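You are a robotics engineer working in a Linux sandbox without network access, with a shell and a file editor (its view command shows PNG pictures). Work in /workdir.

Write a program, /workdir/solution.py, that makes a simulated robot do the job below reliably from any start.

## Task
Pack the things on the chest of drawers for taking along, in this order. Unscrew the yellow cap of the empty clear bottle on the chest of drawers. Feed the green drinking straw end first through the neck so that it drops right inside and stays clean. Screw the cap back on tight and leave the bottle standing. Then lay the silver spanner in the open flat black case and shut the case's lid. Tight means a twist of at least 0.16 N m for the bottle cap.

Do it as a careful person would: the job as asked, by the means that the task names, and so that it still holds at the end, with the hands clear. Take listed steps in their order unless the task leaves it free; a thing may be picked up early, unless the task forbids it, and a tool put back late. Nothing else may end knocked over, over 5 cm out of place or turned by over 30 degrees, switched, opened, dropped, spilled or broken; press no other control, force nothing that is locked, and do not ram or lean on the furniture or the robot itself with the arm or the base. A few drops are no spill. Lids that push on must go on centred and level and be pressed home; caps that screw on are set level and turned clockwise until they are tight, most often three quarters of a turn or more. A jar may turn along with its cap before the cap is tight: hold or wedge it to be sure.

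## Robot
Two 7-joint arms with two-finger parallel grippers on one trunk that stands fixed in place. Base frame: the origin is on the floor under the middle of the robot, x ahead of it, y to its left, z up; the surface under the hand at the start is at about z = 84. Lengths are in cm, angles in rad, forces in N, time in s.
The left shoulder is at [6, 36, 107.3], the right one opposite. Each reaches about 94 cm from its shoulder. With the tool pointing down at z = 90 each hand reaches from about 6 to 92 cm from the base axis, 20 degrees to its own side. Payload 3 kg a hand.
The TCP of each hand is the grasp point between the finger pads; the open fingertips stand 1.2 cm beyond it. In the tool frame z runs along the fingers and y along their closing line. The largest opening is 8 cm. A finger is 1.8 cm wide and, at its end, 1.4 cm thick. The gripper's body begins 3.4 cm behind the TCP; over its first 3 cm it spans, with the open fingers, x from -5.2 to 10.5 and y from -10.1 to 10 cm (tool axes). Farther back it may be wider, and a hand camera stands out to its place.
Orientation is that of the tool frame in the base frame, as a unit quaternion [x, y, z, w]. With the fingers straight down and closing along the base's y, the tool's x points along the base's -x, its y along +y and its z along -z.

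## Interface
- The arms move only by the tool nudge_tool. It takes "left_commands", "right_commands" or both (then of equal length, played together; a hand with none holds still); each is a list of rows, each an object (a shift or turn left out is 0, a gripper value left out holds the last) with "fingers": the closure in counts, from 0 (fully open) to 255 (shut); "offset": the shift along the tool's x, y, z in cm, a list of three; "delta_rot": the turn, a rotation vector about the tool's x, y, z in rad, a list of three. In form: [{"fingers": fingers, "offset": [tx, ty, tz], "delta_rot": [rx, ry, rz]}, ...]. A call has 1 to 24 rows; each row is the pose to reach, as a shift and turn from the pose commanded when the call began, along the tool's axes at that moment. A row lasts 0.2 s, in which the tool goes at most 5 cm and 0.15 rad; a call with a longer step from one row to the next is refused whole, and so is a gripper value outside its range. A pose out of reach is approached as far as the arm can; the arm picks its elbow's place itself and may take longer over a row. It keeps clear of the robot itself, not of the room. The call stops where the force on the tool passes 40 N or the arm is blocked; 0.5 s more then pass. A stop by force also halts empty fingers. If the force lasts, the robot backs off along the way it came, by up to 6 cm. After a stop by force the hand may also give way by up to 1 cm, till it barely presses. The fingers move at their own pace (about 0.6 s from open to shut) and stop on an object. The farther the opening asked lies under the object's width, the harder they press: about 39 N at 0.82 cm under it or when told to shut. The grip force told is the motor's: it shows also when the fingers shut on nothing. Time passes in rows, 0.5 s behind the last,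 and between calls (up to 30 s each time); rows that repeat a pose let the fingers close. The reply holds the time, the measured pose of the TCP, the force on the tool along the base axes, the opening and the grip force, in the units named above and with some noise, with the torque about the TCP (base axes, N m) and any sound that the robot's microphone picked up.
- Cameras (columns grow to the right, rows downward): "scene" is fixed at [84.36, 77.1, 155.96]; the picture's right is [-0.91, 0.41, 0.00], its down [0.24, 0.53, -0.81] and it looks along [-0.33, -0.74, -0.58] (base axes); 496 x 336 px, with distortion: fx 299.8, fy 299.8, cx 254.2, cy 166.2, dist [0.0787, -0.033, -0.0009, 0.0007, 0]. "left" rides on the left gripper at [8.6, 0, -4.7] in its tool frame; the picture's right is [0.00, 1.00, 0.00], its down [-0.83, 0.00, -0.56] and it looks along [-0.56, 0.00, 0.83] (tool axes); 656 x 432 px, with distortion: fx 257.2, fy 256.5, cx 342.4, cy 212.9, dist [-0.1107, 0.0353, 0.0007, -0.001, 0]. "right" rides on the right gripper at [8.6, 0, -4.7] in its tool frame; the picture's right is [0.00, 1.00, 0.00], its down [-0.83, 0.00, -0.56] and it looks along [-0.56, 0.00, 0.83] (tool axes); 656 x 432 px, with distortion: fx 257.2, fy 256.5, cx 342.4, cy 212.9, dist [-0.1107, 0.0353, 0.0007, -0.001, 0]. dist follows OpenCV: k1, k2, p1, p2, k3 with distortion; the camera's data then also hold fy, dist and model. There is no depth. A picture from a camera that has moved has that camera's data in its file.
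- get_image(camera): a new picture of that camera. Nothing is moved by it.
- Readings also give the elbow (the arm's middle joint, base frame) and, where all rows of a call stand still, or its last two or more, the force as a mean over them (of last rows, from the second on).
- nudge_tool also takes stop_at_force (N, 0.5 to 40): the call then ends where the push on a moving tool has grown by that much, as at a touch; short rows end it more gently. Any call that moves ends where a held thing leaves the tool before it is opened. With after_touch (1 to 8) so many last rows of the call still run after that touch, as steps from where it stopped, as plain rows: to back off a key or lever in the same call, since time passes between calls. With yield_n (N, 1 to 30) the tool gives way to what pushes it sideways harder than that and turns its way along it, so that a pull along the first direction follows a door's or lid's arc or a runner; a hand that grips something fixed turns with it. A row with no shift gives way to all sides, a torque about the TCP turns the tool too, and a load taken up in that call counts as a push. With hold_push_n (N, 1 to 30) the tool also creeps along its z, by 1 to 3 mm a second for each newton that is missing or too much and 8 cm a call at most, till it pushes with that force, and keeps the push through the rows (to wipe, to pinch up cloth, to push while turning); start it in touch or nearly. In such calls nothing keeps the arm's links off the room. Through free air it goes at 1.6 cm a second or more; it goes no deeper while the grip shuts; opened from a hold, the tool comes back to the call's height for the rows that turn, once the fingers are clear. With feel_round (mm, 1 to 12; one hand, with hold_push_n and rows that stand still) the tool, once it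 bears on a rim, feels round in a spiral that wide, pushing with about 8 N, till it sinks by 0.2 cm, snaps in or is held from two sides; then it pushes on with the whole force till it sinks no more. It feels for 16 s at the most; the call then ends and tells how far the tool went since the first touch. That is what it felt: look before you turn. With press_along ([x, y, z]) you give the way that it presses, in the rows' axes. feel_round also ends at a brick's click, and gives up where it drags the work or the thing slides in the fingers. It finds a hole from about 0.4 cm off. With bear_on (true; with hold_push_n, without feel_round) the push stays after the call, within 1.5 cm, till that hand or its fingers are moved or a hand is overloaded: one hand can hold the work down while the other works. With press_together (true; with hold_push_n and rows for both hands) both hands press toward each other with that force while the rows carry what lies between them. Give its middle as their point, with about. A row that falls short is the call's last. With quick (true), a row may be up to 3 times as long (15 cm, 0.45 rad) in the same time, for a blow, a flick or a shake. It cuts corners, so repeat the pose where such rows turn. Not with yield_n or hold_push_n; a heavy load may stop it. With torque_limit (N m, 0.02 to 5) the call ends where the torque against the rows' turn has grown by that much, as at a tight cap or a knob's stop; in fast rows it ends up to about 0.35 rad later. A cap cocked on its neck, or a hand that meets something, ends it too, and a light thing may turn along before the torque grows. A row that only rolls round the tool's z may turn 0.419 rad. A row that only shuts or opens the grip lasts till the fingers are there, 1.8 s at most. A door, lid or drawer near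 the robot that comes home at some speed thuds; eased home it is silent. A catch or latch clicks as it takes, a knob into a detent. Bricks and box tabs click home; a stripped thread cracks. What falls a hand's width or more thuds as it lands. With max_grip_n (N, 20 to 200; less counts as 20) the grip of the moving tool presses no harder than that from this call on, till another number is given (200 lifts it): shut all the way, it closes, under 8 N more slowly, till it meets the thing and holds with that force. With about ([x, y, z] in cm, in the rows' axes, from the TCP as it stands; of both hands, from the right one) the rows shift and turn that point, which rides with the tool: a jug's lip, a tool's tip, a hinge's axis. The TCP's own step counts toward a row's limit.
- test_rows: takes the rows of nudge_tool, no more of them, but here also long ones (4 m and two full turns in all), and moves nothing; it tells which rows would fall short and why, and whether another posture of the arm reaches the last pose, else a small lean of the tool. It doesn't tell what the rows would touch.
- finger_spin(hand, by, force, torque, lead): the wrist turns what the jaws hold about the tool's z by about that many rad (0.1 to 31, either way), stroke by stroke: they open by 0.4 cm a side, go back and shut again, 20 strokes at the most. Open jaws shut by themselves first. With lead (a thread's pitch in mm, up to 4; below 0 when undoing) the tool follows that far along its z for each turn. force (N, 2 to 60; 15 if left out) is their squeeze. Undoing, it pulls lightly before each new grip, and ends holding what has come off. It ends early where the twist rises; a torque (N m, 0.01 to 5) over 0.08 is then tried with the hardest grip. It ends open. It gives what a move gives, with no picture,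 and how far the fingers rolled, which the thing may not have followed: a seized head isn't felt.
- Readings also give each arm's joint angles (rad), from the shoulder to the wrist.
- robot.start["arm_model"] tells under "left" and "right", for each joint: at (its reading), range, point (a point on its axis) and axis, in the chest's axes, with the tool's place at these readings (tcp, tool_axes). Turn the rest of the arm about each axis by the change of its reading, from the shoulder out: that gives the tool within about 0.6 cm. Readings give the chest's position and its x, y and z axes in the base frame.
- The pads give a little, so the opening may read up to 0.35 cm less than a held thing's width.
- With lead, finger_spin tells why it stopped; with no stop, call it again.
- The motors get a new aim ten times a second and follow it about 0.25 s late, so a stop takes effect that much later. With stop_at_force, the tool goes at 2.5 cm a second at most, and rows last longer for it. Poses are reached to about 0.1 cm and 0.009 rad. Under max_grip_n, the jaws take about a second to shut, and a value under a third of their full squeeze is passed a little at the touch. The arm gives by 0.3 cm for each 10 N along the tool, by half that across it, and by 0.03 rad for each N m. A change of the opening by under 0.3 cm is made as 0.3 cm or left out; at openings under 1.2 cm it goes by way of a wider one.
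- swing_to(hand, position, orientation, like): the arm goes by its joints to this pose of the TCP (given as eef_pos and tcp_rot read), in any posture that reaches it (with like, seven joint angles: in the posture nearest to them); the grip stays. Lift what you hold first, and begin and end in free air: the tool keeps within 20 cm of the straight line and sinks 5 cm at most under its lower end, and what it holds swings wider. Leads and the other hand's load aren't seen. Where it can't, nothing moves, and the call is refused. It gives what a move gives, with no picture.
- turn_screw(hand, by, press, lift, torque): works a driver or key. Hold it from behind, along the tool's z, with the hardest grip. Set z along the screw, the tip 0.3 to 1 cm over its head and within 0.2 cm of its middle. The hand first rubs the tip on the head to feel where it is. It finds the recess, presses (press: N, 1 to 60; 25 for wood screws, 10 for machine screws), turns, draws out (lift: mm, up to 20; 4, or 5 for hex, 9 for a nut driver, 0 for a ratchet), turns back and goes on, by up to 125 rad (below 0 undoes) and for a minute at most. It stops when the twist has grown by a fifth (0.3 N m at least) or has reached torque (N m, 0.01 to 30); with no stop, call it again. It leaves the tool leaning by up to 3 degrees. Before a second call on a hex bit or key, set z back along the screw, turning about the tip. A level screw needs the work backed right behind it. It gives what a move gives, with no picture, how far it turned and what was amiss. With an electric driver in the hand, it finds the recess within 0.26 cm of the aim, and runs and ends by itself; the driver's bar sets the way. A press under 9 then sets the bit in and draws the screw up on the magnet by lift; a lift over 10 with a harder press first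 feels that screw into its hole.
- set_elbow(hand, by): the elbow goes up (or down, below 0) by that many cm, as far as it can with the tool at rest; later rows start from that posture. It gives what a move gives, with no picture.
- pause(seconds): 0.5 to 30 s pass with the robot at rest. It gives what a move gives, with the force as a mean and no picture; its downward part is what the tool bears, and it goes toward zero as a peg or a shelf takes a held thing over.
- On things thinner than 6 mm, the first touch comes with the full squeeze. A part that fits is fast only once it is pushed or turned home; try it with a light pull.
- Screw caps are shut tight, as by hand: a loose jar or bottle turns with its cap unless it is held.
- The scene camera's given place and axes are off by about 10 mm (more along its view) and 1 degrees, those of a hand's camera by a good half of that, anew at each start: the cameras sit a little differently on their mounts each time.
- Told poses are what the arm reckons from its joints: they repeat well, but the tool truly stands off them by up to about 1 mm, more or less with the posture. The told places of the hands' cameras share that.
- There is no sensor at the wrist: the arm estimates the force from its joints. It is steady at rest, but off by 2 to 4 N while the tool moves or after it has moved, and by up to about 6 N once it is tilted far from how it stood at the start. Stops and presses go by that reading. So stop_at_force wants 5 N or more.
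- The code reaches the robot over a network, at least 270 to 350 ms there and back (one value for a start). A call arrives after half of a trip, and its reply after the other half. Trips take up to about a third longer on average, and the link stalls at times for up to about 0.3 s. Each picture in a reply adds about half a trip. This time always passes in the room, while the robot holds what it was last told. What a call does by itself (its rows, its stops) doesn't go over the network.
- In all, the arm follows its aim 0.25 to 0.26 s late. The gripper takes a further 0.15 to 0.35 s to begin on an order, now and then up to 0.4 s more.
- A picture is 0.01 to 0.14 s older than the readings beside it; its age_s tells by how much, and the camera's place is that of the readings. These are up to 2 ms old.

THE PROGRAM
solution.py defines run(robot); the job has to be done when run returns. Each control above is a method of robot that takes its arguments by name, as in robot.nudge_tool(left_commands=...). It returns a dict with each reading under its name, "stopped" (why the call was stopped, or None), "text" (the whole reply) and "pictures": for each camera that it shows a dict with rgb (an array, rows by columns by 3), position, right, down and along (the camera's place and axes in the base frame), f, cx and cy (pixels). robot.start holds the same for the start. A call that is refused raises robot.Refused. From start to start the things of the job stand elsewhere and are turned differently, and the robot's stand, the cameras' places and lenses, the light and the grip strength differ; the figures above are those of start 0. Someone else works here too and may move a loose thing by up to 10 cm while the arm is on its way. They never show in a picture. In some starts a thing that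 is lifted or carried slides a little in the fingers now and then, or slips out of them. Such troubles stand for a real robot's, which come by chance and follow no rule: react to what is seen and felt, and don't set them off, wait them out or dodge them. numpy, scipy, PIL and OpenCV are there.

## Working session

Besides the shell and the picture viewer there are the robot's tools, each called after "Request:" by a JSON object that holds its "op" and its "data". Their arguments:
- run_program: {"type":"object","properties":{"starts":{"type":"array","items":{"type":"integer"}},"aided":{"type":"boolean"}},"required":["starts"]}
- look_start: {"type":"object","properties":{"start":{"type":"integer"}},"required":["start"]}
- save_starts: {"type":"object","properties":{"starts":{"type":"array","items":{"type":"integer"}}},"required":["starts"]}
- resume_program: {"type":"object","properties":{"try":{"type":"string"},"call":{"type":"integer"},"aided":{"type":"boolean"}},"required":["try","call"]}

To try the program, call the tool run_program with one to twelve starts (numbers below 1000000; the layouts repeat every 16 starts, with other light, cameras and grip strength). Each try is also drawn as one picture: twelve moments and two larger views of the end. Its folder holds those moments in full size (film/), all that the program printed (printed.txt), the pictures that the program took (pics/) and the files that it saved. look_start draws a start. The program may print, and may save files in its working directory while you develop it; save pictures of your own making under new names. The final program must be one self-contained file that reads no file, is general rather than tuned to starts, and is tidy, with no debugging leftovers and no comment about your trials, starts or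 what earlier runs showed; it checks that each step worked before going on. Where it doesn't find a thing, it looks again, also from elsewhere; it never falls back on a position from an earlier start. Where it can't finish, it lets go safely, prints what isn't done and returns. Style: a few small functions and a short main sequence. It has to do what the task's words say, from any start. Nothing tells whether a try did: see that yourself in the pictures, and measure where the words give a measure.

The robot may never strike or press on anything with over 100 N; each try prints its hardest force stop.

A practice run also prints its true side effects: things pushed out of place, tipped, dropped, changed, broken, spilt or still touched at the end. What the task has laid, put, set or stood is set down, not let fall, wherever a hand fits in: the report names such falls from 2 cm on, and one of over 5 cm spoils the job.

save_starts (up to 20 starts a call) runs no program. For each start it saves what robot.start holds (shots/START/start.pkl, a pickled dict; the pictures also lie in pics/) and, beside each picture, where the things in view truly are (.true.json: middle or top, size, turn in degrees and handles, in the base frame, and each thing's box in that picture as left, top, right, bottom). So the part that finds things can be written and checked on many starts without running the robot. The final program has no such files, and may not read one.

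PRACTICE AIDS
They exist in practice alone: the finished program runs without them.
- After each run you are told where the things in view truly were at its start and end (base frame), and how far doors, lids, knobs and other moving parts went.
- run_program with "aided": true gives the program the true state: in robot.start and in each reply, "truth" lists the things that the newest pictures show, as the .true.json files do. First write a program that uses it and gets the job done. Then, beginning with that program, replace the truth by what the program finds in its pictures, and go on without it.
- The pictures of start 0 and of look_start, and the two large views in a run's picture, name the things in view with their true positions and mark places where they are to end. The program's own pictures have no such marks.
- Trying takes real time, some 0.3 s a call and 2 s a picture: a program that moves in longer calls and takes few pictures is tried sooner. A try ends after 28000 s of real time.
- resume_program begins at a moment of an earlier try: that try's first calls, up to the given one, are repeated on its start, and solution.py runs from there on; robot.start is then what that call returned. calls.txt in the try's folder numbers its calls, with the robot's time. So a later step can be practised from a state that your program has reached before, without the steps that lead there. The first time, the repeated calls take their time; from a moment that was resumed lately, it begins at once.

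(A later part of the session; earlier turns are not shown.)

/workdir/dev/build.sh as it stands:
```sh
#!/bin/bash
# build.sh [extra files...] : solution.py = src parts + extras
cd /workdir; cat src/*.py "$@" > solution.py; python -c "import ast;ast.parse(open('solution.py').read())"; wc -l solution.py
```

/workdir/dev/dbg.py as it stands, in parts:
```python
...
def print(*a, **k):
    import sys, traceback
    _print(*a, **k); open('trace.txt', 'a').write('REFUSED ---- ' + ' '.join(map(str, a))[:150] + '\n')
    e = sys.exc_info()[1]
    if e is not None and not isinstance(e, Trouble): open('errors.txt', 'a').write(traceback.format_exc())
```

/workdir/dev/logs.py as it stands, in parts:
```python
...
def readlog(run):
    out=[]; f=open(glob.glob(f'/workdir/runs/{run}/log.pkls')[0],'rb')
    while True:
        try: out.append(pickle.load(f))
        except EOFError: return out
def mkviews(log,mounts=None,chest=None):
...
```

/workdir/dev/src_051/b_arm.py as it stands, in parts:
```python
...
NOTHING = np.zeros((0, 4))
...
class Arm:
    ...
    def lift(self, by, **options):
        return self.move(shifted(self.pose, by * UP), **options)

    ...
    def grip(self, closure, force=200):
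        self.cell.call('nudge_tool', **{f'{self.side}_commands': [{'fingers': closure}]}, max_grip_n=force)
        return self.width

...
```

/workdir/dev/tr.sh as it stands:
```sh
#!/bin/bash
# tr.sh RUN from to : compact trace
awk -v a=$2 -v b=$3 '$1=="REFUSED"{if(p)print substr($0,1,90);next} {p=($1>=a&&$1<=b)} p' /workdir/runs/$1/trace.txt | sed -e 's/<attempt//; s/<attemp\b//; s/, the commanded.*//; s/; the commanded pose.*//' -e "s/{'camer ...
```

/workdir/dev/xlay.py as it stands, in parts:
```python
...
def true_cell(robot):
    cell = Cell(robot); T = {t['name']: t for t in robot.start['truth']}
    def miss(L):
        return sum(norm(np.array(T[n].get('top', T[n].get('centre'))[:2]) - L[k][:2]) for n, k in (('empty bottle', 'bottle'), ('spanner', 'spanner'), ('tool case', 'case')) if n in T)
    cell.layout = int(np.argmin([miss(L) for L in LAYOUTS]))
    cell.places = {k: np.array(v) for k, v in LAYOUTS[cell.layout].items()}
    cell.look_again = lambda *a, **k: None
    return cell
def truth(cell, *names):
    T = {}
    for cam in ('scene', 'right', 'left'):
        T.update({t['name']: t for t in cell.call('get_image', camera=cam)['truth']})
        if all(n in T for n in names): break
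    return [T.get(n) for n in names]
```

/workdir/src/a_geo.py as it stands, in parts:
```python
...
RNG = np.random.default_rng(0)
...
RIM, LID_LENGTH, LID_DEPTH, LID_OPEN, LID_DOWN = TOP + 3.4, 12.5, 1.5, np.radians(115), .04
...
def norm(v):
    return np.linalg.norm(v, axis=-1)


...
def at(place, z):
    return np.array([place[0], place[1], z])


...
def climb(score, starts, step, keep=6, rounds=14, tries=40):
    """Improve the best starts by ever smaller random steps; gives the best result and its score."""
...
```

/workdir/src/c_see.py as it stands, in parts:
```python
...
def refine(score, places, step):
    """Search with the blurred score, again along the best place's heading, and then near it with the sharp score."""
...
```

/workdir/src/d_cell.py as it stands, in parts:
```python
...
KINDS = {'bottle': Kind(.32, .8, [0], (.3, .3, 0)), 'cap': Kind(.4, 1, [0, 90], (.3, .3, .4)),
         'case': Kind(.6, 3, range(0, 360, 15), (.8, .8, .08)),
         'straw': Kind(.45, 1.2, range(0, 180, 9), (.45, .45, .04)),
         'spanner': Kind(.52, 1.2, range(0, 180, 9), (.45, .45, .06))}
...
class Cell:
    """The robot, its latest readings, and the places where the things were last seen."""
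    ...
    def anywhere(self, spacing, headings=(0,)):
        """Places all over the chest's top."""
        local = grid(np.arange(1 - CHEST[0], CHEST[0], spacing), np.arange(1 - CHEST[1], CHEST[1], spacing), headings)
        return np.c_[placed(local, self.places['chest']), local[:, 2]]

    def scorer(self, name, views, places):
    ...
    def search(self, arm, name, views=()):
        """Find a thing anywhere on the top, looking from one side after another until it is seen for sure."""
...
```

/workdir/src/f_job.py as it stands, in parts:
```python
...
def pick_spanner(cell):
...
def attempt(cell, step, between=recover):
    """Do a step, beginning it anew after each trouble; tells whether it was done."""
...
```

View /workdir/dev/s.png

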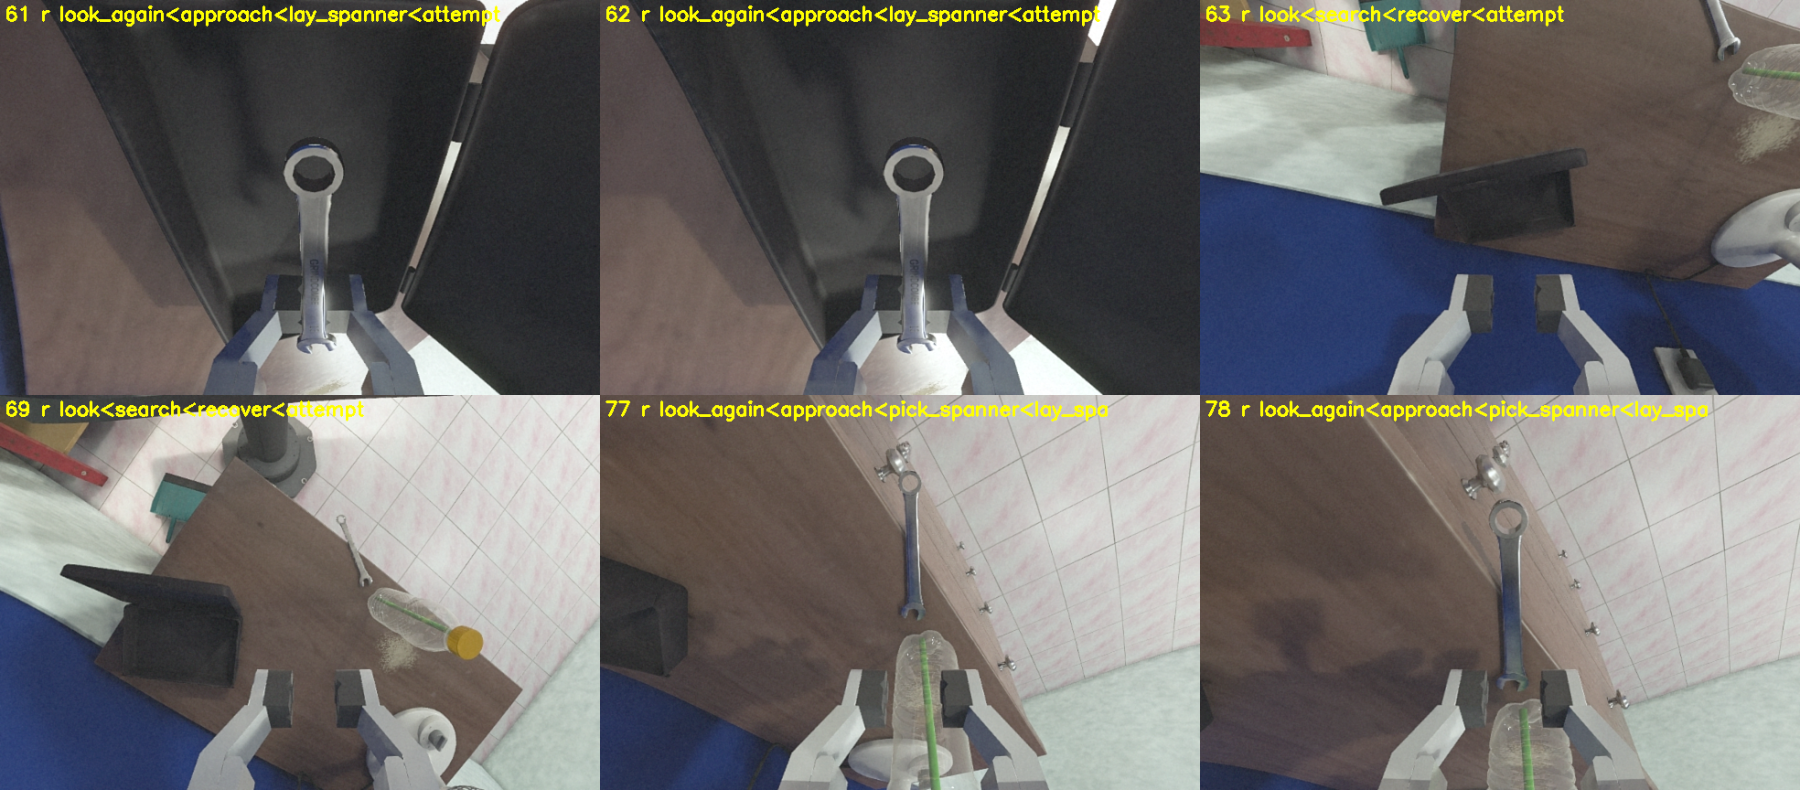

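```bash
cd /workdir && printf 'def run(robot):\n    robot.pause(seconds=3)\n    print([(t["name"], t.get("centre")) for t in robot.get_image(camera="scene")["truth"] if t["name"] in ("spanner","bottle cap")])\n' > solution.py; cd dev; ./tr.sh 054_start6 72 80 150;  ./tr.sh 054_start6 116 235 130 | grep -v "^[0-9]* t[0-9.]* picture" | cut -c1-130 | head -100
```

```text
72 t174.4 move<take_cap<twist_off<unscrew_cap R  [66.41,-0.65,111.96] F[1.3,-2.3,1.0] w3.02 g37.2 
73 t181.2 swing<swing<travel<look<watch_neck<feed_straw R  [50.56,-1.12,124.98] F[0.4,-1.2,-0.3] w3.02 g36.4  dq0.02
REFUSED ---- INJECT drop cap [ 50.56  -1.12 124.98]
74 t182.6 grip<swing<travel<look<watch_neck<feed_straw R [50.54,-1.1,124.98] F[1.9,0.0,-0.4] w4.83 g0.1 {heard: thud}
75 t184.2 grip<swing<travel<look<watch_neck<feed_straw R [50.54,-1.1,124.98] F[1.9,-0.1,-0.5] w0.0 g28.3 
76 t184.2 picture<look<watch_neck<feed_straw R [50.54,-1.1,124.98] F[1.9,-0.1,-0.5] w0.0 g28.3  pic22
77 t186.2 grip<let_go<feed_straw L [66.49,-0.49,98.04] F[-4.2,1.5,-2.9] w8.0 g0.0 
78 t188.2 move<withdraw<let_go<feed_straw L  [66.43,10.53,101.0] F[-4.1,0.7,-3.1] w8.0 g0.1 
79 t188.2 picture<feed_straw L [66.43,10.53,101.0] F[-4.1,0.7,-3.1] w8.0 g0.1  pic23
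80 t188.2 picture<feed_straw R [50.54,-1.11,124.99] F[0.5,-1.7,0.5] w0.0 g28.5  pic24
116 t250.2 grip<let_go<clear_hands<recover R [66.66,-0.43,113.0] F[-1.6,-0.7,1.5] w8.0 g0.1 
117 t251.2 move<withdraw<let_go<clear_hands<recover R  [66.66,-0.43,112.99] F[-1.1,0.0,1.0] w8.0 g0.0 
118 t252.6 grip<let_go<clear_hands<recover L [66.55,-0.07,97.98] F[-4.5,0.3,-1.8] w7.96 g0.0 
119 t254.7 move<withdraw<let_go<clear_hands<recover L  [63.66,10.62,101.01] F[-2.3,1.6,-3.4] w7.96 g0.0 
120 t258.3 swing<swing<travel<park<recover R  [19.97,-40.0,138.03] F[0.4,-1.5,1.3] w8.0 g0.0  dq0.03
121 t261.3 swing<swing<travel<look<look_at_bottle<find_cap<recover<atte L  [62.17,19.08,117.08] F[-1.6,2.4,-0.8] w7.96 g0.1  dq0.0
123 t264.6 swing<swing<travel<look<look_at_bottle<find_cap<recover<atte L  [49.53,9.87,117.09] F[-1.7,1.6,-0.8] w7.96 g0.0  dq0.01
125 t267.9 swing<swing<travel<look<look_at_bottle<find_cap<recover<atte L  [47.3,-5.57,117.05] F[-1.2,0.5,1.3] w7.96 g0.0  dq0.04
127 t270.5 swing<swing<travel<park<pick_cap<screw_cap_on L  [46.17,31.94,136.79] F[0.2,-0.9,1.6] w7.96 g0.2  dq0.03
128 t272.7 swing<swing<travel<park<pick_cap<screw_cap_on L  [19.94,60.03,137.96] F[0.2,0.3,1.0] w7.96 g0.1  dq0.52
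129 t275.7 swing<swing<travel<approach<pick_cap<screw_cap_on R  [49.67,-2.91,97.34] F[-0.6,-0.1,1.8] w8.0 g0.2  dq0.06
130 t277.2 move<approach<pick_cap<screw_cap_on R  [49.6,-2.86,97.34] F[-2.0,-2.0,0.0] w4.5 g0.0 
132 t279.5 move<approach<pick_cap<screw_cap_on R  [49.15,-2.96,89.35] F[-0.1,-0.9,2.1] w4.5 g0.1 
134 t281.9 move<pick_cap<screw_cap_on R  [49.53,-2.9,85.31] F[0.1,-1.5,1.3] w4.5 g0.0 
135 t284.8 grip<pick_cap<screw_cap_on R {max_grip_n: 25} [49.56,-2.89,85.3] F[-0.4,-1.7,1.6] w3.06 g22.1 
136 t286.0 move<take_cap<pick_cap<screw_cap_on R  [49.58,-2.96,89.78] F[-1.8,-0.9,1.0] w3.06 g22.1 
138 t289.6 swing<swing<travel<approach<hold_bottle<screw_cap_on L  [54.09,27.51,121.47] F[-1.5,0.7,-0.9] w7.96 g0.0  dq0.02
139 t291.7 swing<swing<travel<approach<hold_bottle<screw_cap_on L  [57.64,5.5,105.45] F[-2.0,0.5,-2.6] w7.96 g0.0  dq0.03
140 t294.6 swing<swing<travel<approach<hold_bottle<screw_cap_on L  [66.62,11.02,100.98] F[-4.0,0.5,-3.1] w7.96 g0.1  dq0.04
141 t295.6 move<approach<hold_bottle<screw_cap_on L  [66.69,10.9,100.97] F[-4.0,1.4,-3.5] w7.96 g0.0 
143 t297.7 move<approach<hold_bottle<screw_cap_on L  [66.56,6.04,98.56] F[-3.5,1.6,-3.0] w7.96 g0.0 
145 t300.4 move<hold_bottle<screw_cap_on L  [66.66,0.08,97.97] F[-3.2,1.5,-3.9] w7.96 g0.1 
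146 t302.2 grip<hold_bottle<screw_cap_on L {max_grip_n: 30} [66.65,0.07,97.97] F[-3.2,1.3,-4.0] w5.43 g26.5 
147 t304.0 swing<swing<travel<approach<screw_cap_on R  [52.43,-0.22,107.76] F[-1.2,0.0,3.4] w3.04 g22.3  dq0.06
148 t305.6 swing<swing<travel<approach<screw_cap_on R  [61.35,-9.72,106.03] F[0.7,-1.3,1.0] w3.04 g21.5  dq0.01
149 t307.6 swing<swing<travel<approach<screw_cap_on R  [66.66,-0.36,113.03] F[-0.9,-0.9,1.7] w3.04 g22.5  dq0.01
150 t308.6 move<approach<screw_cap_on R  [66.66,-0.53,113.04] F[-1.0,-1.4,2.9] w3.04 g21.7 
152 t310.5 move<approach<screw_cap_on R  [66.56,-0.51,110.41] F[-1.8,-1.9,2.8] w3.04 g22.1 
154 t312.1 move<seat_cap<screw_cap_on R  [66.63,-0.35,108.09] F[-0.9,-1.1,2.9] w3.04 g21.2 
155 t313.9 move<touch<seat_cap<screw_cap_on R {stop_at_force: 5} [66.63,-0.3,107.65] F[0.0,-2.5,1.9] w3.04 g21.6 {stopped: "row 5 
156 t331.3 seat_cap<screw_cap_on R {hold_push_n: 6,feel_round: 5} [66.12,-0.44,107.68] F[2.2,-4.0,6.8] w3.04 g21.2 {the right tool
157 t332.3 move<seat_cap<screw_cap_on R  [66.54,-0.13,107.68] F[-0.7,-1.1,3.8] w3.04 g21.6 
158 t333.8 move<touch<seat_cap<screw_cap_on R {stop_at_force: 5} [66.55,-0.13,107.68] F[-0.8,-1.3,2.0] w3.04 g21.5 {stopped: "row 
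159 t351.2 seat_cap<screw_cap_on R {hold_push_n: 6,feel_round: 5} [66.05,-0.27,107.65] F[1.9,-3.6,7.2] w3.04 g21.2 {the right tool
160 t352.2 move<seat_cap<screw_cap_on R  [66.44,-0.36,107.66] F[-1.0,-0.5,1.4] w3.04 g21.7 
161 t353.7 move<touch<seat_cap<screw_cap_on R {stop_at_force: 5} [66.44,-0.34,107.66] F[-1.0,-0.6,2.2] w3.04 g21.9 {stopped: "row 
162 t371.1 seat_cap<screw_cap_on R {hold_push_n: 6,feel_round: 5} [65.91,-0.46,107.66] F[0.4,-4.1,6.9] w3.04 g21.4 {the right tool
163 t372.8 move<withdraw<clear_hands<turn_cap_over<screw_cap_on R  [66.49,-0.4,112.67] F[1.6,-2.0,-0.4] w3.04 g20.8 
164 t374.2 grip<let_go<clear_hands<turn_cap_over<screw_cap_on L [66.67,0.04,97.96] F[-4.3,1.1,-4.1] w7.98 g0.0 
165 t376.2 move<withdraw<let_go<clear_hands<turn_cap_over<screw_cap_on< L  [66.55,10.95,101.0] F[-3.3,1.3,-3.4] w7.98 g0.0 
166 t379.2 swing<swing<travel<park<turn_cap_over<screw_cap_on L  [54.95,32.39,99.53] F[-2.9,0.0,-2.5] w7.98 g0.1  dq0.01
167 t381.1 swing<swing<travel<park<turn_cap_over<screw_cap_on L  [45.99,52.1,114.48] F[-1.6,1.4,-0.8] w7.98 g0.1  dq0.03
168 t383.4 swing<swing<travel<park<turn_cap_over<screw_cap_on L  [19.98,59.93,138.02] F[-1.3,0.3,1.7] w7.98 g0.1  dq0.01
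169 t385.9 swing<swing<travel<turn_cap_over<screw_cap_on R  [63.95,-3.18,113.08] F[0.1,-2.9,0.0] w3.02 g20.9  dq0.01
170 t388.2 swing<swing<travel<turn_cap_over<screw_cap_on R  [61.1,-2.04,114.84] F[-1.5,-1.0,0.3] w3.02 g21.0  dq0.06
171 t390.5 swing<swing<travel<turn_cap_over<screw_cap_on R  [58.75,0.43,117.23] F[-3.5,0.2,-1.2] w3.02 g20.9  dq0.02
172 t395.6 swing<swing<travel<turn_cap_over<screw_cap_on L  [54.68,7.41,117.22] F[-4.3,1.0,-3.1] w7.98 g0.2  dq0.00
173 t398.2 move<turn_cap_over<screw_cap_on L  [58.17,1.32,117.26] F[-3.7,0.5,-4.0] w7.98 g0.1 
174 t401.7 grip<turn_cap_over<screw_cap_on L {max_grip_n: 25} [58.19,1.33,117.46] F[-3.8,-0.8,1.0] w3.08 g21.7 
175 t403.7 grip<let_go<turn_cap_over<screw_cap_on R [58.74,0.37,117.18] F[-2.9,-0.9,0.0] w8.0 g0.1 
176 t404.9 move<take_cap<turn_cap_over<screw_cap_on L  [55.95,5.3,117.23] F[-6.1,2.5,-3.5] w3.08 g22.0 
177 t408.8 swing<swing<travel<park<turn_cap_over<screw_cap_on R  [19.96,-39.97,137.97] F[-0.2,-1.7,1.5] w8.0 g0.1  dq0.01
178 t413.1 swing<swing<travel<put_down<turn_cap_over<screw_cap_on<attem L  [66.5,13.87,97.3] F[0.3,2.4,1.6] w3.08 g22.0  dq0.01
179 t415.0 move<put_down<turn_cap_over<screw_cap_on L  [66.48,13.78,86.89] F[-0.9,0.6,1.7] w3.08 g21.7 
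180 t417.6 move<touch<put_down<turn_cap_over<screw_cap_on L {stop_at_force: 5} [66.49,13.81,85.24] F[0.0,0.8,1.6] w3.08 g21.6 
181 t419.0 grip<let_go<put_down<turn_cap_over<screw_cap_on L [66.49,13.8,85.18] F[-0.4,0.5,1.7] w5.07 g0.1 
182 t420.8 move<withdraw<let_go<put_down<turn_cap_over<screw_cap_on<att L  [66.52,13.79,97.33] F[0.9,1.4,-0.1] w5.07 g0.1 
REFUSED ---- screw_cap_on: the cap does not go over the neck
183 t422.9 swing<swing<travel<park<pick_cap<screw_cap_on L  [54.95,43.99,126.23] F[0.9,-0.3,0.4] w5.07 g0.1  dq0.02
184 t425.6 swing<swing<travel<park<pick_cap<screw_cap_on L  [20.15,59.99,138.04] F[-1.6,0.5,1.0] w5.07 g0.0  dq0.01
185 t429.1 swing<swing<travel<approach<pick_cap<screw_cap_on R  [55.39,-19.11,133.17] F[-1.7,-3.2,-0.2] w8.0 g0.1  dq0.01
186 t431.6 swing<swing<travel<approach<pick_cap<screw_cap_on R  [66.43,13.8,97.4] F[-1.2,-0.6,0.1] w8.0 g0.0  dq0.00
187 t433.2 move<approach<pick_cap<screw_cap_on R  [66.47,13.76,97.26] F[-1.8,-0.2,2.9] w4.5 g0.1 
189 t435.5 move<approach<pick_cap<screw_cap_on R  [66.52,13.87,89.39] F[0.6,-1.0,0.4] w4.5 g0.0 
191 t438.1 move<pick_cap<screw_cap_on R  [66.41,13.82,85.34] F[-2.0,-1.2,1.2] w4.5 g0.0 
192 t439.9 grip<pick_cap<screw_cap_on R {max_grip_n: 25} [66.4,13.82,85.32] F[-2.1,-1.3,1.1] w3.06 g22.4 
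193 t441.9 move<take_cap<pick_cap<screw_cap_on R  [66.41,13.96,89.8] F[-0.8,-0.7,1.9] w3.06 g21.6 
195 t445.2 swing<swing<travel<park<hold_bottle<screw_cap_on R  [54.08,-12.87,131.41] F[0.7,-2.1,2.5] w3.06 g22.5  dq0.04
REFUSED swing_to it found no way there; nothing moved
196 t448.1 swing<swing<travel<park<hold_bottle<screw_cap_on R  [37.95,-28.15,139.62] F[0.4,0.4,1.0] w3.06 g22.1  dq0.07
197 t450.0 swing<swing<travel<park<hold_bottle<screw_cap_on R  [20.0,-39.91,138.02] F[1.3,-0.9,2.2] w3.06 g21.4  dq0.53
198 t452.3 swing<swing<travel<approach<hold_bottle<screw_cap_on L  [45.62,47.2,122.54] F[-0.7,1.5,-1.2] w5.07 g0.0  dq0.01
199 t455.0 swing<swing<travel<approach<hold_bottle<screw_cap_on L  [50.39,16.61,105.6] F[-4.1,1.2,-2.7] w5.07 g0.0  dq0.02
200 t457.6 swing<swing<travel<approach<hold_bottle<screw_cap_on L  [66.5,10.93,101.0] F[-5.9,0.6,-2.5] w5.07 g0.1  dq0.02
201 t459.1 move<approach<hold_bottle<screw_cap_on L  [66.56,10.85,100.98] F[-5.5,0.7,-1.7] w7.96 g0.1 
203 t461.2 move<approach<hold_bottle<screw_cap_on L  [66.75,5.98,98.52] F[-4.7,1.6,-3.0] w7.96 g0.1 
205 t463.2 move<hold_bottle<screw_cap_on L  [66.71,-0.18,97.95] F[-4.6,1.6,-5.6] w7.96 g0.1 
206 t465.0 grip<hold_bottle<screw_cap_on L {max_grip_n: 30} [66.68,-0.18,97.99] F[-4.3,1.6,-5.2] w5.4 g27.6 
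207 t467.3 swing<swing<travel<approach<screw_cap_on R  [45.24,-26.55,131.17] F[-0.8,-2.3,1.7] w3.06 g21.5  dq0.02
208 t469.9 swing<swing<travel<approach<screw_cap_on R  [58.22,-10.14,119.64] F[-1.2,-0.3,0.9] w3.06 g21.5  dq0.03
209 t471.5 swing<swing<travel<approach<screw_cap_on R  [66.7,-0.53,113.03] F[-1.0,-1.2,0.9] w3.04 g21.6  dq0.01
210 t472.5 move<approach<screw_cap_on R  [66.66,-0.45,113.02] F[0.6,-2.3,2.6] w3.04 g21.9 
212 t474.3 move<approach<screw_cap_on R  [66.6,-0.49,110.47] F[-1.5,-0.7,1.8] w3.04 g21.0 
214 t476.7 move<seat_cap<screw_cap_on R  [66.63,-0.35,108.07] F[-0.7,-0.1,1.7] w3.04 g22.0 
215 t479.1 move<touch<seat_cap<screw_cap_on R {stop_at_force: 5} [66.6,-0.36,107.07] F[-1.1,-2.3,1.0] w3.06 g21.2 {stopped: "row 8
216 t518.4 spin<screw_cap_on R {by: 12,force: 25,lead: 3,torque: 0.3} [66.64,-0.48,106.66] F[-0.2,-2.8,3.1] w4.73 g0.1 {stopped: t
217 t519.8 grip<let_go<screw_cap_on R [66.64,-0.47,106.67] F[-0.2,-3.0,2.9] w8.0 g0.1 
218 t522.6 move<withdraw<let_go<screw_cap_on R  [66.6,-0.38,112.99] F[-1.5,-0.3,1.3] w8.0 g0.1 
219 t524.0 grip<let_go<screw_cap_on L [66.68,-0.04,97.84] F[-4.6,0.8,-3.3] w7.96 g0.1 
220 t526.0 move<withdraw<let_go<screw_cap_on L  [66.64,10.9,101.02] F[-4.1,0.6,-3.4] w7.96 g0.1 
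223 t529.1 swing<swing<travel<park<free_arm<carry_bottle<put_bottle_bac L  [58.31,14.25,100.92] F[-2.7,1.5,-2.6] w7.96 g0.1  dq0.0
224 t531.0 swing<swing<travel<park<free_arm<carry_bottle<put_bottle_bac L  [46.56,35.27,107.84] F[-2.4,-0.5,-3.4] w7.96 g0.0  dq0.
225 t533.3 swing<swing<travel<park<free_arm<carry_bottle<put_bottle_bac L  [19.89,60.05,137.94] F[1.0,0.6,0.2] w7.96 g0.1  dq0.01
226 t535.1 swing<swing<travel<approach<carry_bottle<put_bottle_back<att R  [64.4,-0.61,116.77] F[0.1,-1.3,0.5] w8.0 g0.1  dq0.02
227 t536.1 move<approach<carry_bottle<put_bottle_back R  [64.47,-0.7,116.78] F[-0.7,-3.4,0.8] w8.0 g0.1 
229 t538.4 move<approach<carry_bottle<put_bottle_back R  [65.59,-0.73,111.0] F[1.2,-2.7,2.5] w8.0 g0.1 
231 t540.2 move<carry_bottle<put_bottle_back R  [66.44,-0.63,106.45] F[-1.9,-1.2,1.2] w8.0 g0.0 
232 t543.2 grip<carry_bottle<put_bottle_back R {max_grip_n: 25} [66.41,-0.61,106.4] F[-1.3,-1.8,0.4] w3.06 g22.4 
233 t546.8 move<carry_bottle<put_bottle_back R  [63.39,16.06,107.75] F[-0.1,-3.6,1.5] w3.06 g22.6 
234 t549.9 move<touch<carry_bottle<put_bottle_back R {stop_at_force: 5} [63.41,16.08,106.4] F[1.4,-1.6,1.7] w3.06 g21.9 {stopped: 
```

Request:
{"op": "resume_program", "data": {"try": "054_start6", "call": 258, "aided": true}}

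```text
start 6: the program ran to its end; ended at 559 s after 2 calls; force stops 4, the hardest at 52 N; side effects: none; picture: runs/055_start6/film.png
truly, at the start (base frame, cm): empty bottle middle [63.6, 16.3, 95.2], turned 95.0 degrees; drinking straw middle [77.6, 21.0, 84.3], turned 135.0 degrees; spare bottle top [63.6, 16.3, 84.4], turned 95.0 degrees; spanner middle [55.2, 1.3, 84.3], turned 65.0 degrees; tool case top [64.9, -19.9, 84.4], turned 73.0 degrees; tool case lid middle [55.0, -16.9, 92.8], turned to 115.0 degrees (shut 0.0, open 115.0); bottle cap middle [63.6, 16.3, 106.0], turned 95.0 degrees
truly, at the end (base frame, cm): empty bottle middle [63.5, 16.4, 95.2], turned 90.0 degrees; drinking straw middle [63.7, 16.4, 95.1], turned 178.0 degrees; spare bottle top [63.5, 16.4, 84.4], turned 90.0 degrees; spanner middle [54.3, 1.9, 84.3], turned 67.0 degrees; tool case top [64.9, -19.9, 84.4], turned 73.0 degrees; tool case lid middle [55.0, -16.9, 92.8], turned to 115.0 degrees (shut 0.0, open 115.0); bottle cap middle [56.6, 1.3, 84.7], turned -160.0 degrees; tool case middle [64.9, -19.9, 85.7], turned 73.0 degrees; top chest drawer middle [73.9, 11.0, 71.4], slid to 0.0 (shut 0.0, open 34.3)
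truly, parts that move: tool case lid turns from 0 (shut) to 115 (open) degrees: 115 at the start, 115 to 115 on the way, 115 at the end; desk fan vanes turns from 0 (shut) to 180 (open) degrees: 0 at the start, 0 to 0 on the way, 0 at the end; top chest drawer slides from 0 (shut) to 343 (open) mm: 0 at the start, 0 to 0 on the way, 0 at the end; desk fan speed dial turns from 0 (shut) to 120 (open) degrees: 0 at the start, 0 to 0 on the way, 0 at the end; second chest drawer slides from 0 (shut) to 343 (open) mm: 0 at the start, 0 to 0 on the way, 0 at the end
[('spanner', [54.3, 1.9, 84.3]), ('bottle cap', [56.6, 1.3, 84.7])]
```

```bash
cd /workdir && cat > dev/x_drop.py <<'EOF'

def run(robot):
    cell = true_cell(robot); left, right = cell.arms
    mode = {4: 'end', 6: 'again', 8: 'again', 9: 'shut', 5: 'shut', 12: 'plain'}[cell.layout]
    arm = pick_spanner(cell)
    if mode != 'plain':
        arm.lift(5)
        arm.holds, arm.load = None, NOTHING
        arm.grip(100)
        t, = truth(cell, 'spanner'); print(mode, t['centre'], t.keys())
        if mode == 'end': return
        cell.places['spanner'] = at(t['centre'], np.radians(t.get('yaw', t.get('turn', t.get('yaw_deg', 0)))))
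        cell.search(right, 'spanner')
    print(attempt(cell, lay_spanner))
    if mode == 'shut':
        attempt(cell, lower_lid); attempt(cell, latch_lid)
EOF
dev/build.sh dev/dbg.py dev/xlay.py dev/x_drop.py
```

```text
1773 solution.py
```

Request:
{"op": "run_program", "data": {"starts": [4,6,8,9], "aided": true}}

```text
start 4: the program ran to its end; ended at 20 s after 12 calls; force stops 0; side effects: spanner was dropped, not set down; spanner was let fall 13 cm into its place; picture: runs/056_start4/film.png
truly, at the start (base frame, cm): empty bottle middle [69.3, 3.0, 95.2], turned 24.0 degrees; drinking straw middle [77.6, 21.0, 84.3], turned 135.0 degrees; spare bottle top [69.3, 3.0, 84.4], turned 24.0 degrees; spanner middle [55.2, -2.3, 84.3], turned 41.0 degrees; tool case top [65.5, -15.2, 84.4], turned -55.0 degrees; tool case lid middle [74.0, -9.2, 92.8], turned to 115.0 degrees (shut 0.0, open 115.0); bottle cap middle [69.3, 3.0, 106.0], turned 24.0 degrees
truly, at the end (base frame, cm): empty bottle middle [69.3, 3.0, 95.2], turned 24.0 degrees; drinking straw middle [77.6, 21.0, 84.3], turned 135.0 degrees; spare bottle top [69.3, 3.0, 84.4], turned 24.0 degrees; spanner middle [55.3, -2.8, 84.3], turned 56.0 degrees; tool case top [65.5, -15.2, 84.4], turned -55.0 degrees; tool case lid middle [74.0, -9.2, 92.8], turned to 115.0 degrees (shut 0.0, open 115.0); bottle cap middle [69.3, 3.0, 106.0], turned 24.0 degrees; tool case middle [65.5, -15.2, 85.7], turned -55.0 degrees; top chest drawer middle [73.9, 11.0, 71.4], slid to 0.0 (shut 0.0, open 34.3); desk fan plug middle [98.8, -5.5, 104.0], turned -135.0 degrees
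truly, parts that move: tool case lid turns from 0 (shut) to 115 (open) degrees: 115 at the start, 115 to 115 on the way, 115 at the end; top chest drawer slides from 0 (shut) to 343 (open) mm: 0 at the start, 0 to 0 on the way, 0 at the end; second chest drawer slides from 0 (shut) to 343 (open) mm: 0 at the start, 0 to 0 on the way, 0 at the end
end [55.3, -2.8, 84.3] dict_keys(['name', 'centre', 'size', 'yaw', 'tilt', 'foot_top_z', 'handles'])

start 6: the program ran to its end; ended at 168 s after 94 calls; force stops 0; side effects: spanner is still touched; spanner was dropped, not set down; spanner was let fall 11 cm into its place; picture: runs/056_start6/film.png
truly, at the start (base frame, cm): empty bottle middle [63.6, 16.3, 95.2], turned 95.0 degrees; drinking straw middle [77.6, 21.0, 84.3], turned 135.0 degrees; spare bottle top [63.6, 16.3, 84.4], turned 95.0 degrees; spanner middle [55.2, 1.3, 84.3], turned 65.0 degrees; tool case top [64.9, -19.9, 84.4], turned 73.0 degrees; tool case lid middle [55.0, -16.9, 92.8], turned to 115.0 degrees (shut 0.0, open 115.0); bottle cap middle [63.6, 16.3, 106.0], turned 95.0 degrees
truly, at the end (base frame, cm): empty bottle middle [63.6, 16.3, 95.2], turned 95.0 degrees; drinking straw middle [77.6, 21.0, 84.3], turned 135.0 degrees; spare bottle top [63.6, 16.3, 84.4], turned 95.0 degrees; spanner middle [53.6, -2.0, 84.3], turned 83.0 degrees; tool case top [64.9, -19.9, 84.4], turned 73.0 degrees; tool case lid middle [55.0, -16.9, 92.8], turned to 115.0 degrees (shut 0.0, open 115.0); tool case middle [64.9, -19.9, 85.7], turned 73.0 degrees; top chest drawer middle [73.9, 11.0, 71.4], slid to 0.0 (shut 0.0, open 34.3); bottle cap middle [63.6, 16.3, 106.0], turned 95.0 degrees; second chest drawer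 middle [73.8, 11.0, 54.0], slid to 0.0 (shut 0.0, open 34.3); desk fan speed dial middle [92.9, 24.3, 88.7], turned to 0.0 degrees (shut 0.0, open 120.0)
truly, parts that move: tool case lid turns from 0 (shut) to 115 (open) degrees: 115 at the start, 115 to 115 on the way, 115 at the end; top chest drawer slides from 0 (shut) to 343 (open) mm: 0 at the start, 0 to 0 on the way, 0 at the end; second chest drawer slides from 0 (shut) to 343 (open) mm: 0 at the start, 0 to 0 on the way, 0 at the end; desk fan speed dial turns from 0 (shut) to 120 (open) degrees: 0 at the start, 0 to 0 on the way, 0 at the end
again [55.2, 1.3, 84.3] dict_keys(['name', 'centre', 'size', 'yaw', 'tilt', 'foot_top_z', 'handles'])
lay_spanner: stopped in row 6 (right hand): the held thing left the tool; the commanded pose is now the measured one
lay_spanner: the hand has missed the spanner
lay_spanner: the hand has missed the spanner
lay_spanner: the hand has missed the spanner
lay_spanner: the hand has missed the spanner
lay_spanner: the hand has missed the spanner
lay_spanner: the hand has missed the spanner
lay_spanner: the hand has missed the spanner
False

start 8: the program ran to its end; ended at 69 s after 36 calls; force stops 0; side effects: none; picture: runs/056_start8/film.png
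truly, at the start (base frame, cm): empty bottle middle [85.2, -3.5, 95.2], turned 158.0 degrees; drinking straw middle [77.6, 21.0, 84.3], turned 135.0 degrees; spare bottle top [85.2, -3.5, 84.4], turned 158.0 degrees; spanner middle [57.1, 4.9, 84.3], turned -87.0 degrees; tool case top [65.7, -16.2, 84.4], turned -24.0 degrees; tool case lid middle [69.9, -6.8, 92.8], turned to 115.0 degrees (shut 0.0, open 115.0); desk fan vanes middle [95.3, 22.6, 110.5], turned to 0.0 degrees (shut 0.0, open 180.0); bottle cap middle [85.2, -3.5, 106.0], turned 158.0 degrees
truly, at the end (base frame, cm): empty bottle middle [85.2, -3.5, 95.2], turned 158.0 degrees; drinking straw middle [77.6, 21.0, 84.3], turned 135.0 degrees; spare bottle top [85.2, -3.5, 84.4], turned 158.0 degrees; spanner middle [65.5, -17.3, 84.7], turned -23.0 degrees; tool case top [65.7, -16.2, 84.4], turned -24.0 degrees; tool case lid middle [69.9, -6.8, 92.8], turned to 115.0 degrees (shut 0.0, open 115.0); tool case middle [65.7, -16.2, 85.7], turned -24.0 degrees; bottle cap middle [85.2, -3.5, 106.0], turned 158.0 degrees; desk fan plug middle [98.8, -5.5, 104.0], turned -135.0 degrees; top chest drawer middle [73.9, 11.0, 71.4], slid to 0.0 (shut 0.0, open 34.3); desk fan cord middle [101.4, 0.9, 87.8]
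truly, parts that move: tool case lid turns from 0 (shut) to 115 (open) degrees: 115 at the start, 115 to 115 on the way, 115 at the end; desk fan vanes turns from 0 (shut) to 180 (open) degrees: 0 at the start, 0 to 0 on the way, 0 at the end; top chest drawer slides from 0 (shut) to 343 (open) mm: 0 at the start, 0 to 0 on the way, 0 at the end; desk fan speed dial turns from 0 (shut) to 120 (open) degrees: 0 at the start, 0 to 0 on the way, 0 at the end; second chest drawer slides from 0 (shut) to 343 (open) mm: 0 at the start, 0 to 0 on the way, 0 at the end
again [56.5, 4.9, 84.3] dict_keys(['name', 'centre', 'size', 'yaw', 'tilt', 'foot_top_z', 'handles'])
True

start 9: the program crashed; ended at 17 s after 9 calls; force stops 0; side effects: none; picture: runs/056_start9/film.png
truly, at the start (base frame, cm): empty bottle middle [74.0, -1.5, 95.2], turned -146.0 degrees; drinking straw middle [77.6, 21.0, 84.3], turned 135.0 degrees; spare bottle top [74.0, -1.5, 84.4], turned -146.0 degrees; spanner middle [56.8, -9.6, 84.3], turned -129.0 degrees; tool case top [67.0, -17.5, 84.4], turned -140.0 degrees; tool case lid middle [73.7, -25.4, 92.8], turned to 115.0 degrees (shut 0.0, open 115.0); bottle cap middle [74.0, -1.5, 106.0], turned -146.0 degrees
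truly, at the end (base frame, cm): empty bottle middle [74.0, -1.5, 95.2], turned -146.0 degrees; drinking straw middle [77.6, 21.0, 84.3], turned 135.0 degrees; spare bottle top [74.0, -1.5, 84.4], turned -146.0 degrees; spanner middle [56.6, -9.6, 84.3], turned -122.0 degrees; tool case top [67.0, -17.5, 84.4], turned -140.0 degrees; tool case lid middle [73.7, -25.4, 92.8], turned to 115.0 degrees (shut 0.0, open 115.0); tool case middle [67.0, -17.5, 85.7], turned -140.0 degrees; bottle cap middle [74.0, -1.5, 106.0], turned -146.0 degrees; top chest drawer middle [73.9, 11.0, 71.4], slid to 0.0 (shut 0.0, open 34.3); desk fan plug middle [98.8, -5.5, 104.0], turned -135.0 degrees
truly, parts that move: tool case lid turns from 0 (shut) to 115 (open) degrees: 115 at the start, 115 to 115 on the way, 115 at the end; top chest drawer slides from 0 (shut) to 343 (open) mm: 0 at the start, 0 to 0 on the way, 0 at the end; second chest drawer slides from 0 (shut) to 343 (open) mm: 0 at the start, 0 to 0 on the way, 0 at the end
Traceback (most recent call last):
  File "solution.py", line 1762, in run
    arm = pick_spanner(cell)
  File "solution.py", line 1569, in pick_spanner
    take_rod(cell, arm, 'spanner', SPANNER_LENGTH - 1.5, 1.1)
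    ~~~~~~~~^^^^^^^^^^^^^^^^^^^^^^^^^^^^^^^^^^^^^^^^^^^^^^^^^
  File "solution.py", line 1450, in take_rod
    arm.move(above, (above + entry) / 2, step=1.5)
    ~~~~~~~~^^^^^^^^^^^^^^^^^^^^^^^^^^^^^^^^^^^^^^
  File "solution.py", line 417, in move
    check('stop_at_force' in options and 'force' in reply['stopped'], reply['stopped'])
    ~~~~~^^^^^^^^^^^^^^^^^^^^^^^^^^^^^^^^^^^^^^^^^^^^^^^^^^^^^^^^^^^^^^^^^^^^^^^^^^^^^^
  File "solution.py", line 34, in check
    raise Trouble(words)
<run_path>.Trouble: stopped in row 4 (right hand): the held thing left the tool; the commanded pose is now the measured one
```

```bash
cd /workdir/dev; ./tr.sh 056_start6 1 36 150 | grep -v "search"; echo; ./tr.sh 056_start9 1 36 150; echo;  ./tr.sh 056_start4 1 36 150
```

```text
1 t2.3 swing<park<pick_spanner L  [19.92,59.97,138.01] F[-0.1,-0.1,0.7] w8.0 g0.0  dq0.46
2 t4.0 swing<look<pick_spanner R  [56.8,-22.1,113.77] F[-1.1,-2.0,3.1] w8.0 g0.1  dq0.02
3 t4.0 picture<look<pick_spanner R [56.8,-22.1,113.77] F[-1.1,-2.0,3.1] w8.0 g0.1  pic0
4 t7.0 swing<approach<pick_spanner R  [54.56,0.02,97.37] F[-1.6,-2.6,3.2] w8.0 g0.1  dq0.02
5 t8.6 move<approach<pick_spanner R  [54.59,-0.14,97.32] F[-1.1,-1.7,0.1] w2.32 g0.0 
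6 t10.2 move<approach<pick_spanner R  [54.54,-0.01,89.31] F[-0.6,-3.5,1.7] w2.32 g0.1 
7 t12.4 move<pick_spanner R  [54.63,-0.15,85.39] F[-1.1,-1.1,3.6] w2.32 g0.0 
8 t13.8 grip<pick_spanner R [54.62,-0.1,85.39] F[0.2,-0.3,2.5] w0.93 g37.1 
9 t15.9 move<take_rod<pick_spanner R  [54.56,-0.05,93.28] F[-0.8,-1.5,-1.0] w0.93 g36.8 
10 t17.3 move<lift R  [54.49,-0.02,98.36] F[1.1,-1.4,0.5] w0.93 g37.3 
11 t18.9 grip R [54.49,-0.01,98.33] F[1.1,-1.2,1.1] w4.83 g0.1 {heard: thud}
12 t18.9 truth R [54.49,-0.01,98.33] F[1.1,-1.2,1.1] w4.83 g0.1  pic1
REFUSED ---- again [55.2,1.3,84.3] dict_keys([name,centre,size,yaw,tilt,
19 t33.5 swing<look<pick_spanner<lay_spanner R  [56.87,-21.97,113.78] F[-0.2,-2.3,1.5] w4.83 g0.0  dq0.00
20 t33.5 picture<look<pick_spanner<lay_spanner R [56.87,-21.97,113.78] F[-0.2,-2.3,1.5] w4.83 g0.0  pic4
21 t37.2 swing<approach<pick_spanner<lay_spanner R  [55.09,1.11,97.4] F[-0.1,-1.7,1.3] w4.83 g0.1  dq0.03
22 t39.5 move<approach<pick_spanner<lay_spanner R  [55.12,1.22,97.32] F[0.1,-2.5,1.7] w2.34 g0.0 
23 t41.1 move<approach<pick_spanner<lay_spanner R  [55.04,1.23,89.3] F[1.2,1.2,1.5] w2.34 g0.1 
24 t43.3 move<pick_spanner<lay_spanner R  [55.11,1.15,85.36] F[0.6,-2.0,2.4] w2.34 g0.0 
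25 t44.7 grip<pick_spanner<lay_spanner R [55.11,1.15,85.37] F[-1.6,-2.4,3.1] w0.97 g37.0 
26 t46.7 move<take_rod<pick_spanner<lay_spanner R  [55.14,1.22,93.3] F[-0.5,-0.6,0.3] w0.0 g26.7 {stopped: row 6 (right hand): the held thing left the
REFUSED ---- lay_spanner: row 6 (right hand): the held thing left the tool; the
27 t48.3 grip<let_go<clear_hands<recover R [55.14,1.21,93.29] F[-0.4,-0.6,0.5] w2.3 g0.2 
34 t61.8 swing<look<pick_spanner<lay_spanner R  [56.82,-22.23,113.8] F[-0.3,-1.5,1.8] w2.3 g0.0  dq0.01
35 t61.8 picture<look<pick_spanner<lay_spanner R [56.82,-22.23,113.8] F[-0.3,-1.5,1.8] w2.3 g0.0  pic8
36 t64.9 swing<approach<pick_spanner<lay_spanner R  [54.22,3.01,97.36] F[-0.1,-2.0,1.9] w2.3 g0.2  dq0.03

1 t2.1 swing<park<pick_spanner L  [19.84,60.02,137.96] F[0.2,0.4,1.3] w8.0 g0.0  dq0.03
2 t4.1 swing<look<pick_spanner R  [58.99,-19.88,113.75] F[0.4,2.7,-0.6] w8.0 g0.1  dq0.01
3 t4.1 picture<look<pick_spanner R [58.99,-19.88,113.75] F[0.4,2.7,-0.6] w8.0 g0.1  pic0
4 t7.6 swing<approach<pick_spanner R  [56.77,-9.61,97.34] F[0.7,0.9,0.3] w8.0 g0.2  dq0.01
5 t9.2 move<approach<pick_spanner R  [56.82,-9.6,97.38] F[0.4,2.9,-0.3] w2.34 g0.2 
6 t11.0 move<approach<pick_spanner R  [56.78,-9.61,89.3] F[0.3,2.8,0.0] w2.34 g0.1 
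7 t13.3 move<pick_spanner R  [56.77,-9.59,85.28] F[-0.3,2.1,0.0] w2.34 g0.0 
8 t14.8 grip<pick_spanner R [56.76,-9.59,85.33] F[0.1,2.9,0.3] w0.97 g28.0 
9 t16.4 move<take_rod<pick_spanner R  [56.77,-9.59,90.49] F[-0.5,2.0,-1.7] w0.0 g19.7 {stopped: row 4 (right hand): the held thing left the tool

1 t2.6 swing<park<pick_spanner L  [20.1,59.92,137.94] F[-1.5,0.6,0.7] w8.0 g0.1  dq0.03
2 t4.4 swing<look<pick_spanner R  [57.64,-17.92,113.72] F[-0.5,0.1,0.9] w8.0 g0.0  dq0.02
3 t4.4 picture<look<pick_spanner R [57.64,-17.92,113.72] F[-0.5,0.1,0.9] w8.0 g0.0  pic0
4 t7.7 swing<approach<pick_spanner R  [55.19,-2.3,97.39] F[-0.6,0.8,1.5] w8.0 g0.0  dq0.01
5 t9.5 move<approach<pick_spanner R  [55.16,-2.31,97.3] F[-1.1,0.6,1.4] w2.25 g0.0 
6 t11.1 move<approach<pick_spanner R  [55.28,-2.26,89.36] F[-0.9,-0.9,1.4] w2.25 g0.0 
7 t13.3 move<pick_spanner R  [55.23,-2.37,85.33] F[-0.3,0.8,1.8] w2.25 g0.0 
8 t14.7 grip<pick_spanner R [55.22,-2.35,85.34] F[-0.4,1.0,2.0] w0.95 g41.4 
9 t16.7 move<take_rod<pick_spanner R  [55.23,-2.31,93.26] F[-0.5,0.7,0.4] w0.95 g40.8 
10 t18.1 move<lift R  [55.16,-2.35,98.34] F[-1.3,0.6,1.9] w0.95 g41.1 
11 t19.7 grip R [55.16,-2.34,98.32] F[-1.2,0.7,2.3] w4.85 g0.1 {heard: thud}
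12 t19.7 truth R [55.16,-2.34,98.32] F[-1.2,0.7,2.3] w4.85 g0.1  pic1
REFUSED ---- end [55.3,-2.8,84.3] dict_keys([name,centre,size,yaw,tilt,f
```

```bash
cd /workdir/runs; for f in 03[5-7]_*/trace.txt 049_*/trace.txt 051_*/trace.txt 054_*/trace.txt; do n=$(grep -c "picture<look<search<look_again<approach<lay_sp" $f); [ $n -gt 0 ] && echo $f $n $(grep -c "case has moved" $f); done; ls -d 03[5-7]_* 049_* 051_* 054_* | wc -l; cat ../dev/logs.py | head -30
```

```text
037_start75/trace.txt 3 0
66
import pickle,glob,sys
sys.path.insert(0,'/workdir/dev')
exec(''.join(open(f).read() for f in sorted(glob.glob('/workdir/src/*.py'))))
np.set_printoptions(precision=2,suppress=True,linewidth=200)
def readlog(run):
    out=[]; f=open(glob.glob(f'/workdir/runs/{run}/log.pkls')[0],'rb')
    while True:
        try: out.append(pickle.load(f))
        except EOFError: return out
def mkviews(log,mounts=None,chest=None):
    if mounts is None:
        mounts={l['cam']:l['mount'] for l in log}
    V=[View(l['pic'],mounts[l['cam']],l['balls']) for l in log]
    chest=log[-1]['places']['chest'] if chest is None else chest
    W={}
    for v,l in zip(V,log):
        w=W.setdefault(l['cam'],[WOOD]); v.wood=np.median(w,0); v.learn_wood(chest); w.append(v.wood)
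    return V
def sheet(ims,cols=3,w=656,gamma=.75,name='/workdir/dev/s.png'):
    h=w*ims[0].shape[0]//ims[0].shape[1]
    ims=[cv2.resize(i,(w,h),interpolation=cv2.INTER_AREA if w<i.shape[1] else cv2.INTER_CUBIC) for i in ims]
    while len(ims)%cols: ims.append(np.zeros_like(ims[0]))
    im=np.vstack([np.hstack(ims[i:i+cols]) for i in range(0,len(ims),cols)])
    cv2.imwrite(name,(255*(im/255)**gamma).astype(np.uint8))
def label(im,t):
    im=np.ascontiguousarray(im); cv2.putText(im,t,(5,22),0,.7,(0,255,255),2); return im
if __name__=='__main__':
    log=readlog(sys.argv[1]); idx=eval(sys.argv[2]) if len(sys.argv)>2 else range(len(log))
    sheet([label(log[i]['pic']['rgb'][:,:,::-1],f"{i} {log[i]['cam'][0]} {log[i]['tag']}") for i in idx],int(sys.argv[3]) if len(sys.argv)>3 else 3,int(sys.argv[4]) if len(sys.argv)>4 else 600)
```

```bash
cd /workdir/dev; cat > t_close.py <<'EOF'
from logs import *
from multiprocessing import Pool
import os
def one(run):
    log=readlog(run); idx=[i for i,l in enumerate(log) if l['tag'].startswith('look_again<approach<lay_spanner')]
    if not idx: return run,None
    V=mkviews(log[:max(idx)+1]); out=[]
    for i in idx:
        cell=Cell.__new__(Cell); cell.places=dict(log[i]['places']); cell.lid=LID_OPEN; cell.capped=True
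        last,kind=cell.places['case'],KINDS['case']
        places=cell.anywhere(kind.spacing,np.radians(kind.headings)); places=np.vstack([last,places[norm(places[:,:2]-last[:2])<13]])
        score=cell.scorer('case',[V[i]],places); pull=.06*np.array([1,1,50])
        place,_=climb(lambda t: score(False,t)-(t-last)**2@pull,last+kind.step*RNG.normal(size=(200,3)),np.divide(kind.step,2),keep=2,rounds=9)
        here,(rival,there)=score(False,place[None])[0],refine(score,places,kind.step)
        out.append(f'{here:.2f}/{there:.2f}@{norm(rival[:2]-place[:2]):.1f}')
    return run,out
runs=sorted(os.path.basename(os.path.dirname(f)) for p in sys.argv[1:] for f in glob.glob(f'/workdir/runs/{p}*/log.pkls'))
with Pool(6) as p:
    for r,o in p.imap(one,runs):
        if o: print(r,*o)
EOF
python t_close.py 049 051 054 037_start75
```

```text
037_start75 0.59/0.58@13.0 0.59/0.59@11.6
049_start102 0.53/0.54@4.3 0.53/0.45@5.7
049_start88 0.69/0.55@2.7 0.68/0.55@12.6
049_start89 0.65/0.54@11.7 0.55/0.51@5.2
049_start90 0.66/0.66@4.8 0.63/0.64@0.3
049_start91 0.60/0.56@1.4 0.62/0.62@0.0
049_start92 0.53/0.53@2.3 0.55/0.52@2.8
049_start93 0.61/0.61@0.1 0.64/0.64@0.0
049_start94 0.77/0.77@0.0 0.75/0.75@0.4
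049_start95 0.66/0.66@0.0 0.64/0.64@0.0
049_start97 0.74/0.72@5.7 0.74/0.74@0.0
049_start98 0.60/0.50@7.2 0.56/0.49@7.3
051_start103 0.65/0.67@0.8 0.71/0.72@0.0
051_start104 0.50/0.60@11.9 0.55/0.53@11.9
051_start105 0.62/0.55@0.8 0.59/0.56@1.2
051_start106 0.63/0.58@2.8 0.65/0.54@3.0
051_start107 0.67/0.57@11.5 0.71/0.47@12.6
051_start108 0.76/0.76@0.1 0.74/0.57@7.3
051_start109 0.68/0.68@0.0 0.68/0.62@0.7
051_start110 0.77/0.77@0.0 0.74/0.74@0.1
051_start111 0.64/0.68@0.3 0.69/0.69@0.0
051_start112 0.59/0.51@3.9 0.45/0.54@5.9
051_start113 0.72/0.73@0.1 0.72/0.72@0.1
051_start114 0.70/0.33@13.4 0.65/0.59@2.9
054_start6 0.68/0.69@0.4 0.58/0.61@1.0 0.79/0.80@0.4 0.79/0.79@0.0
054_start8 0.70/0.74@10.6 0.74/0.74@0.0
```

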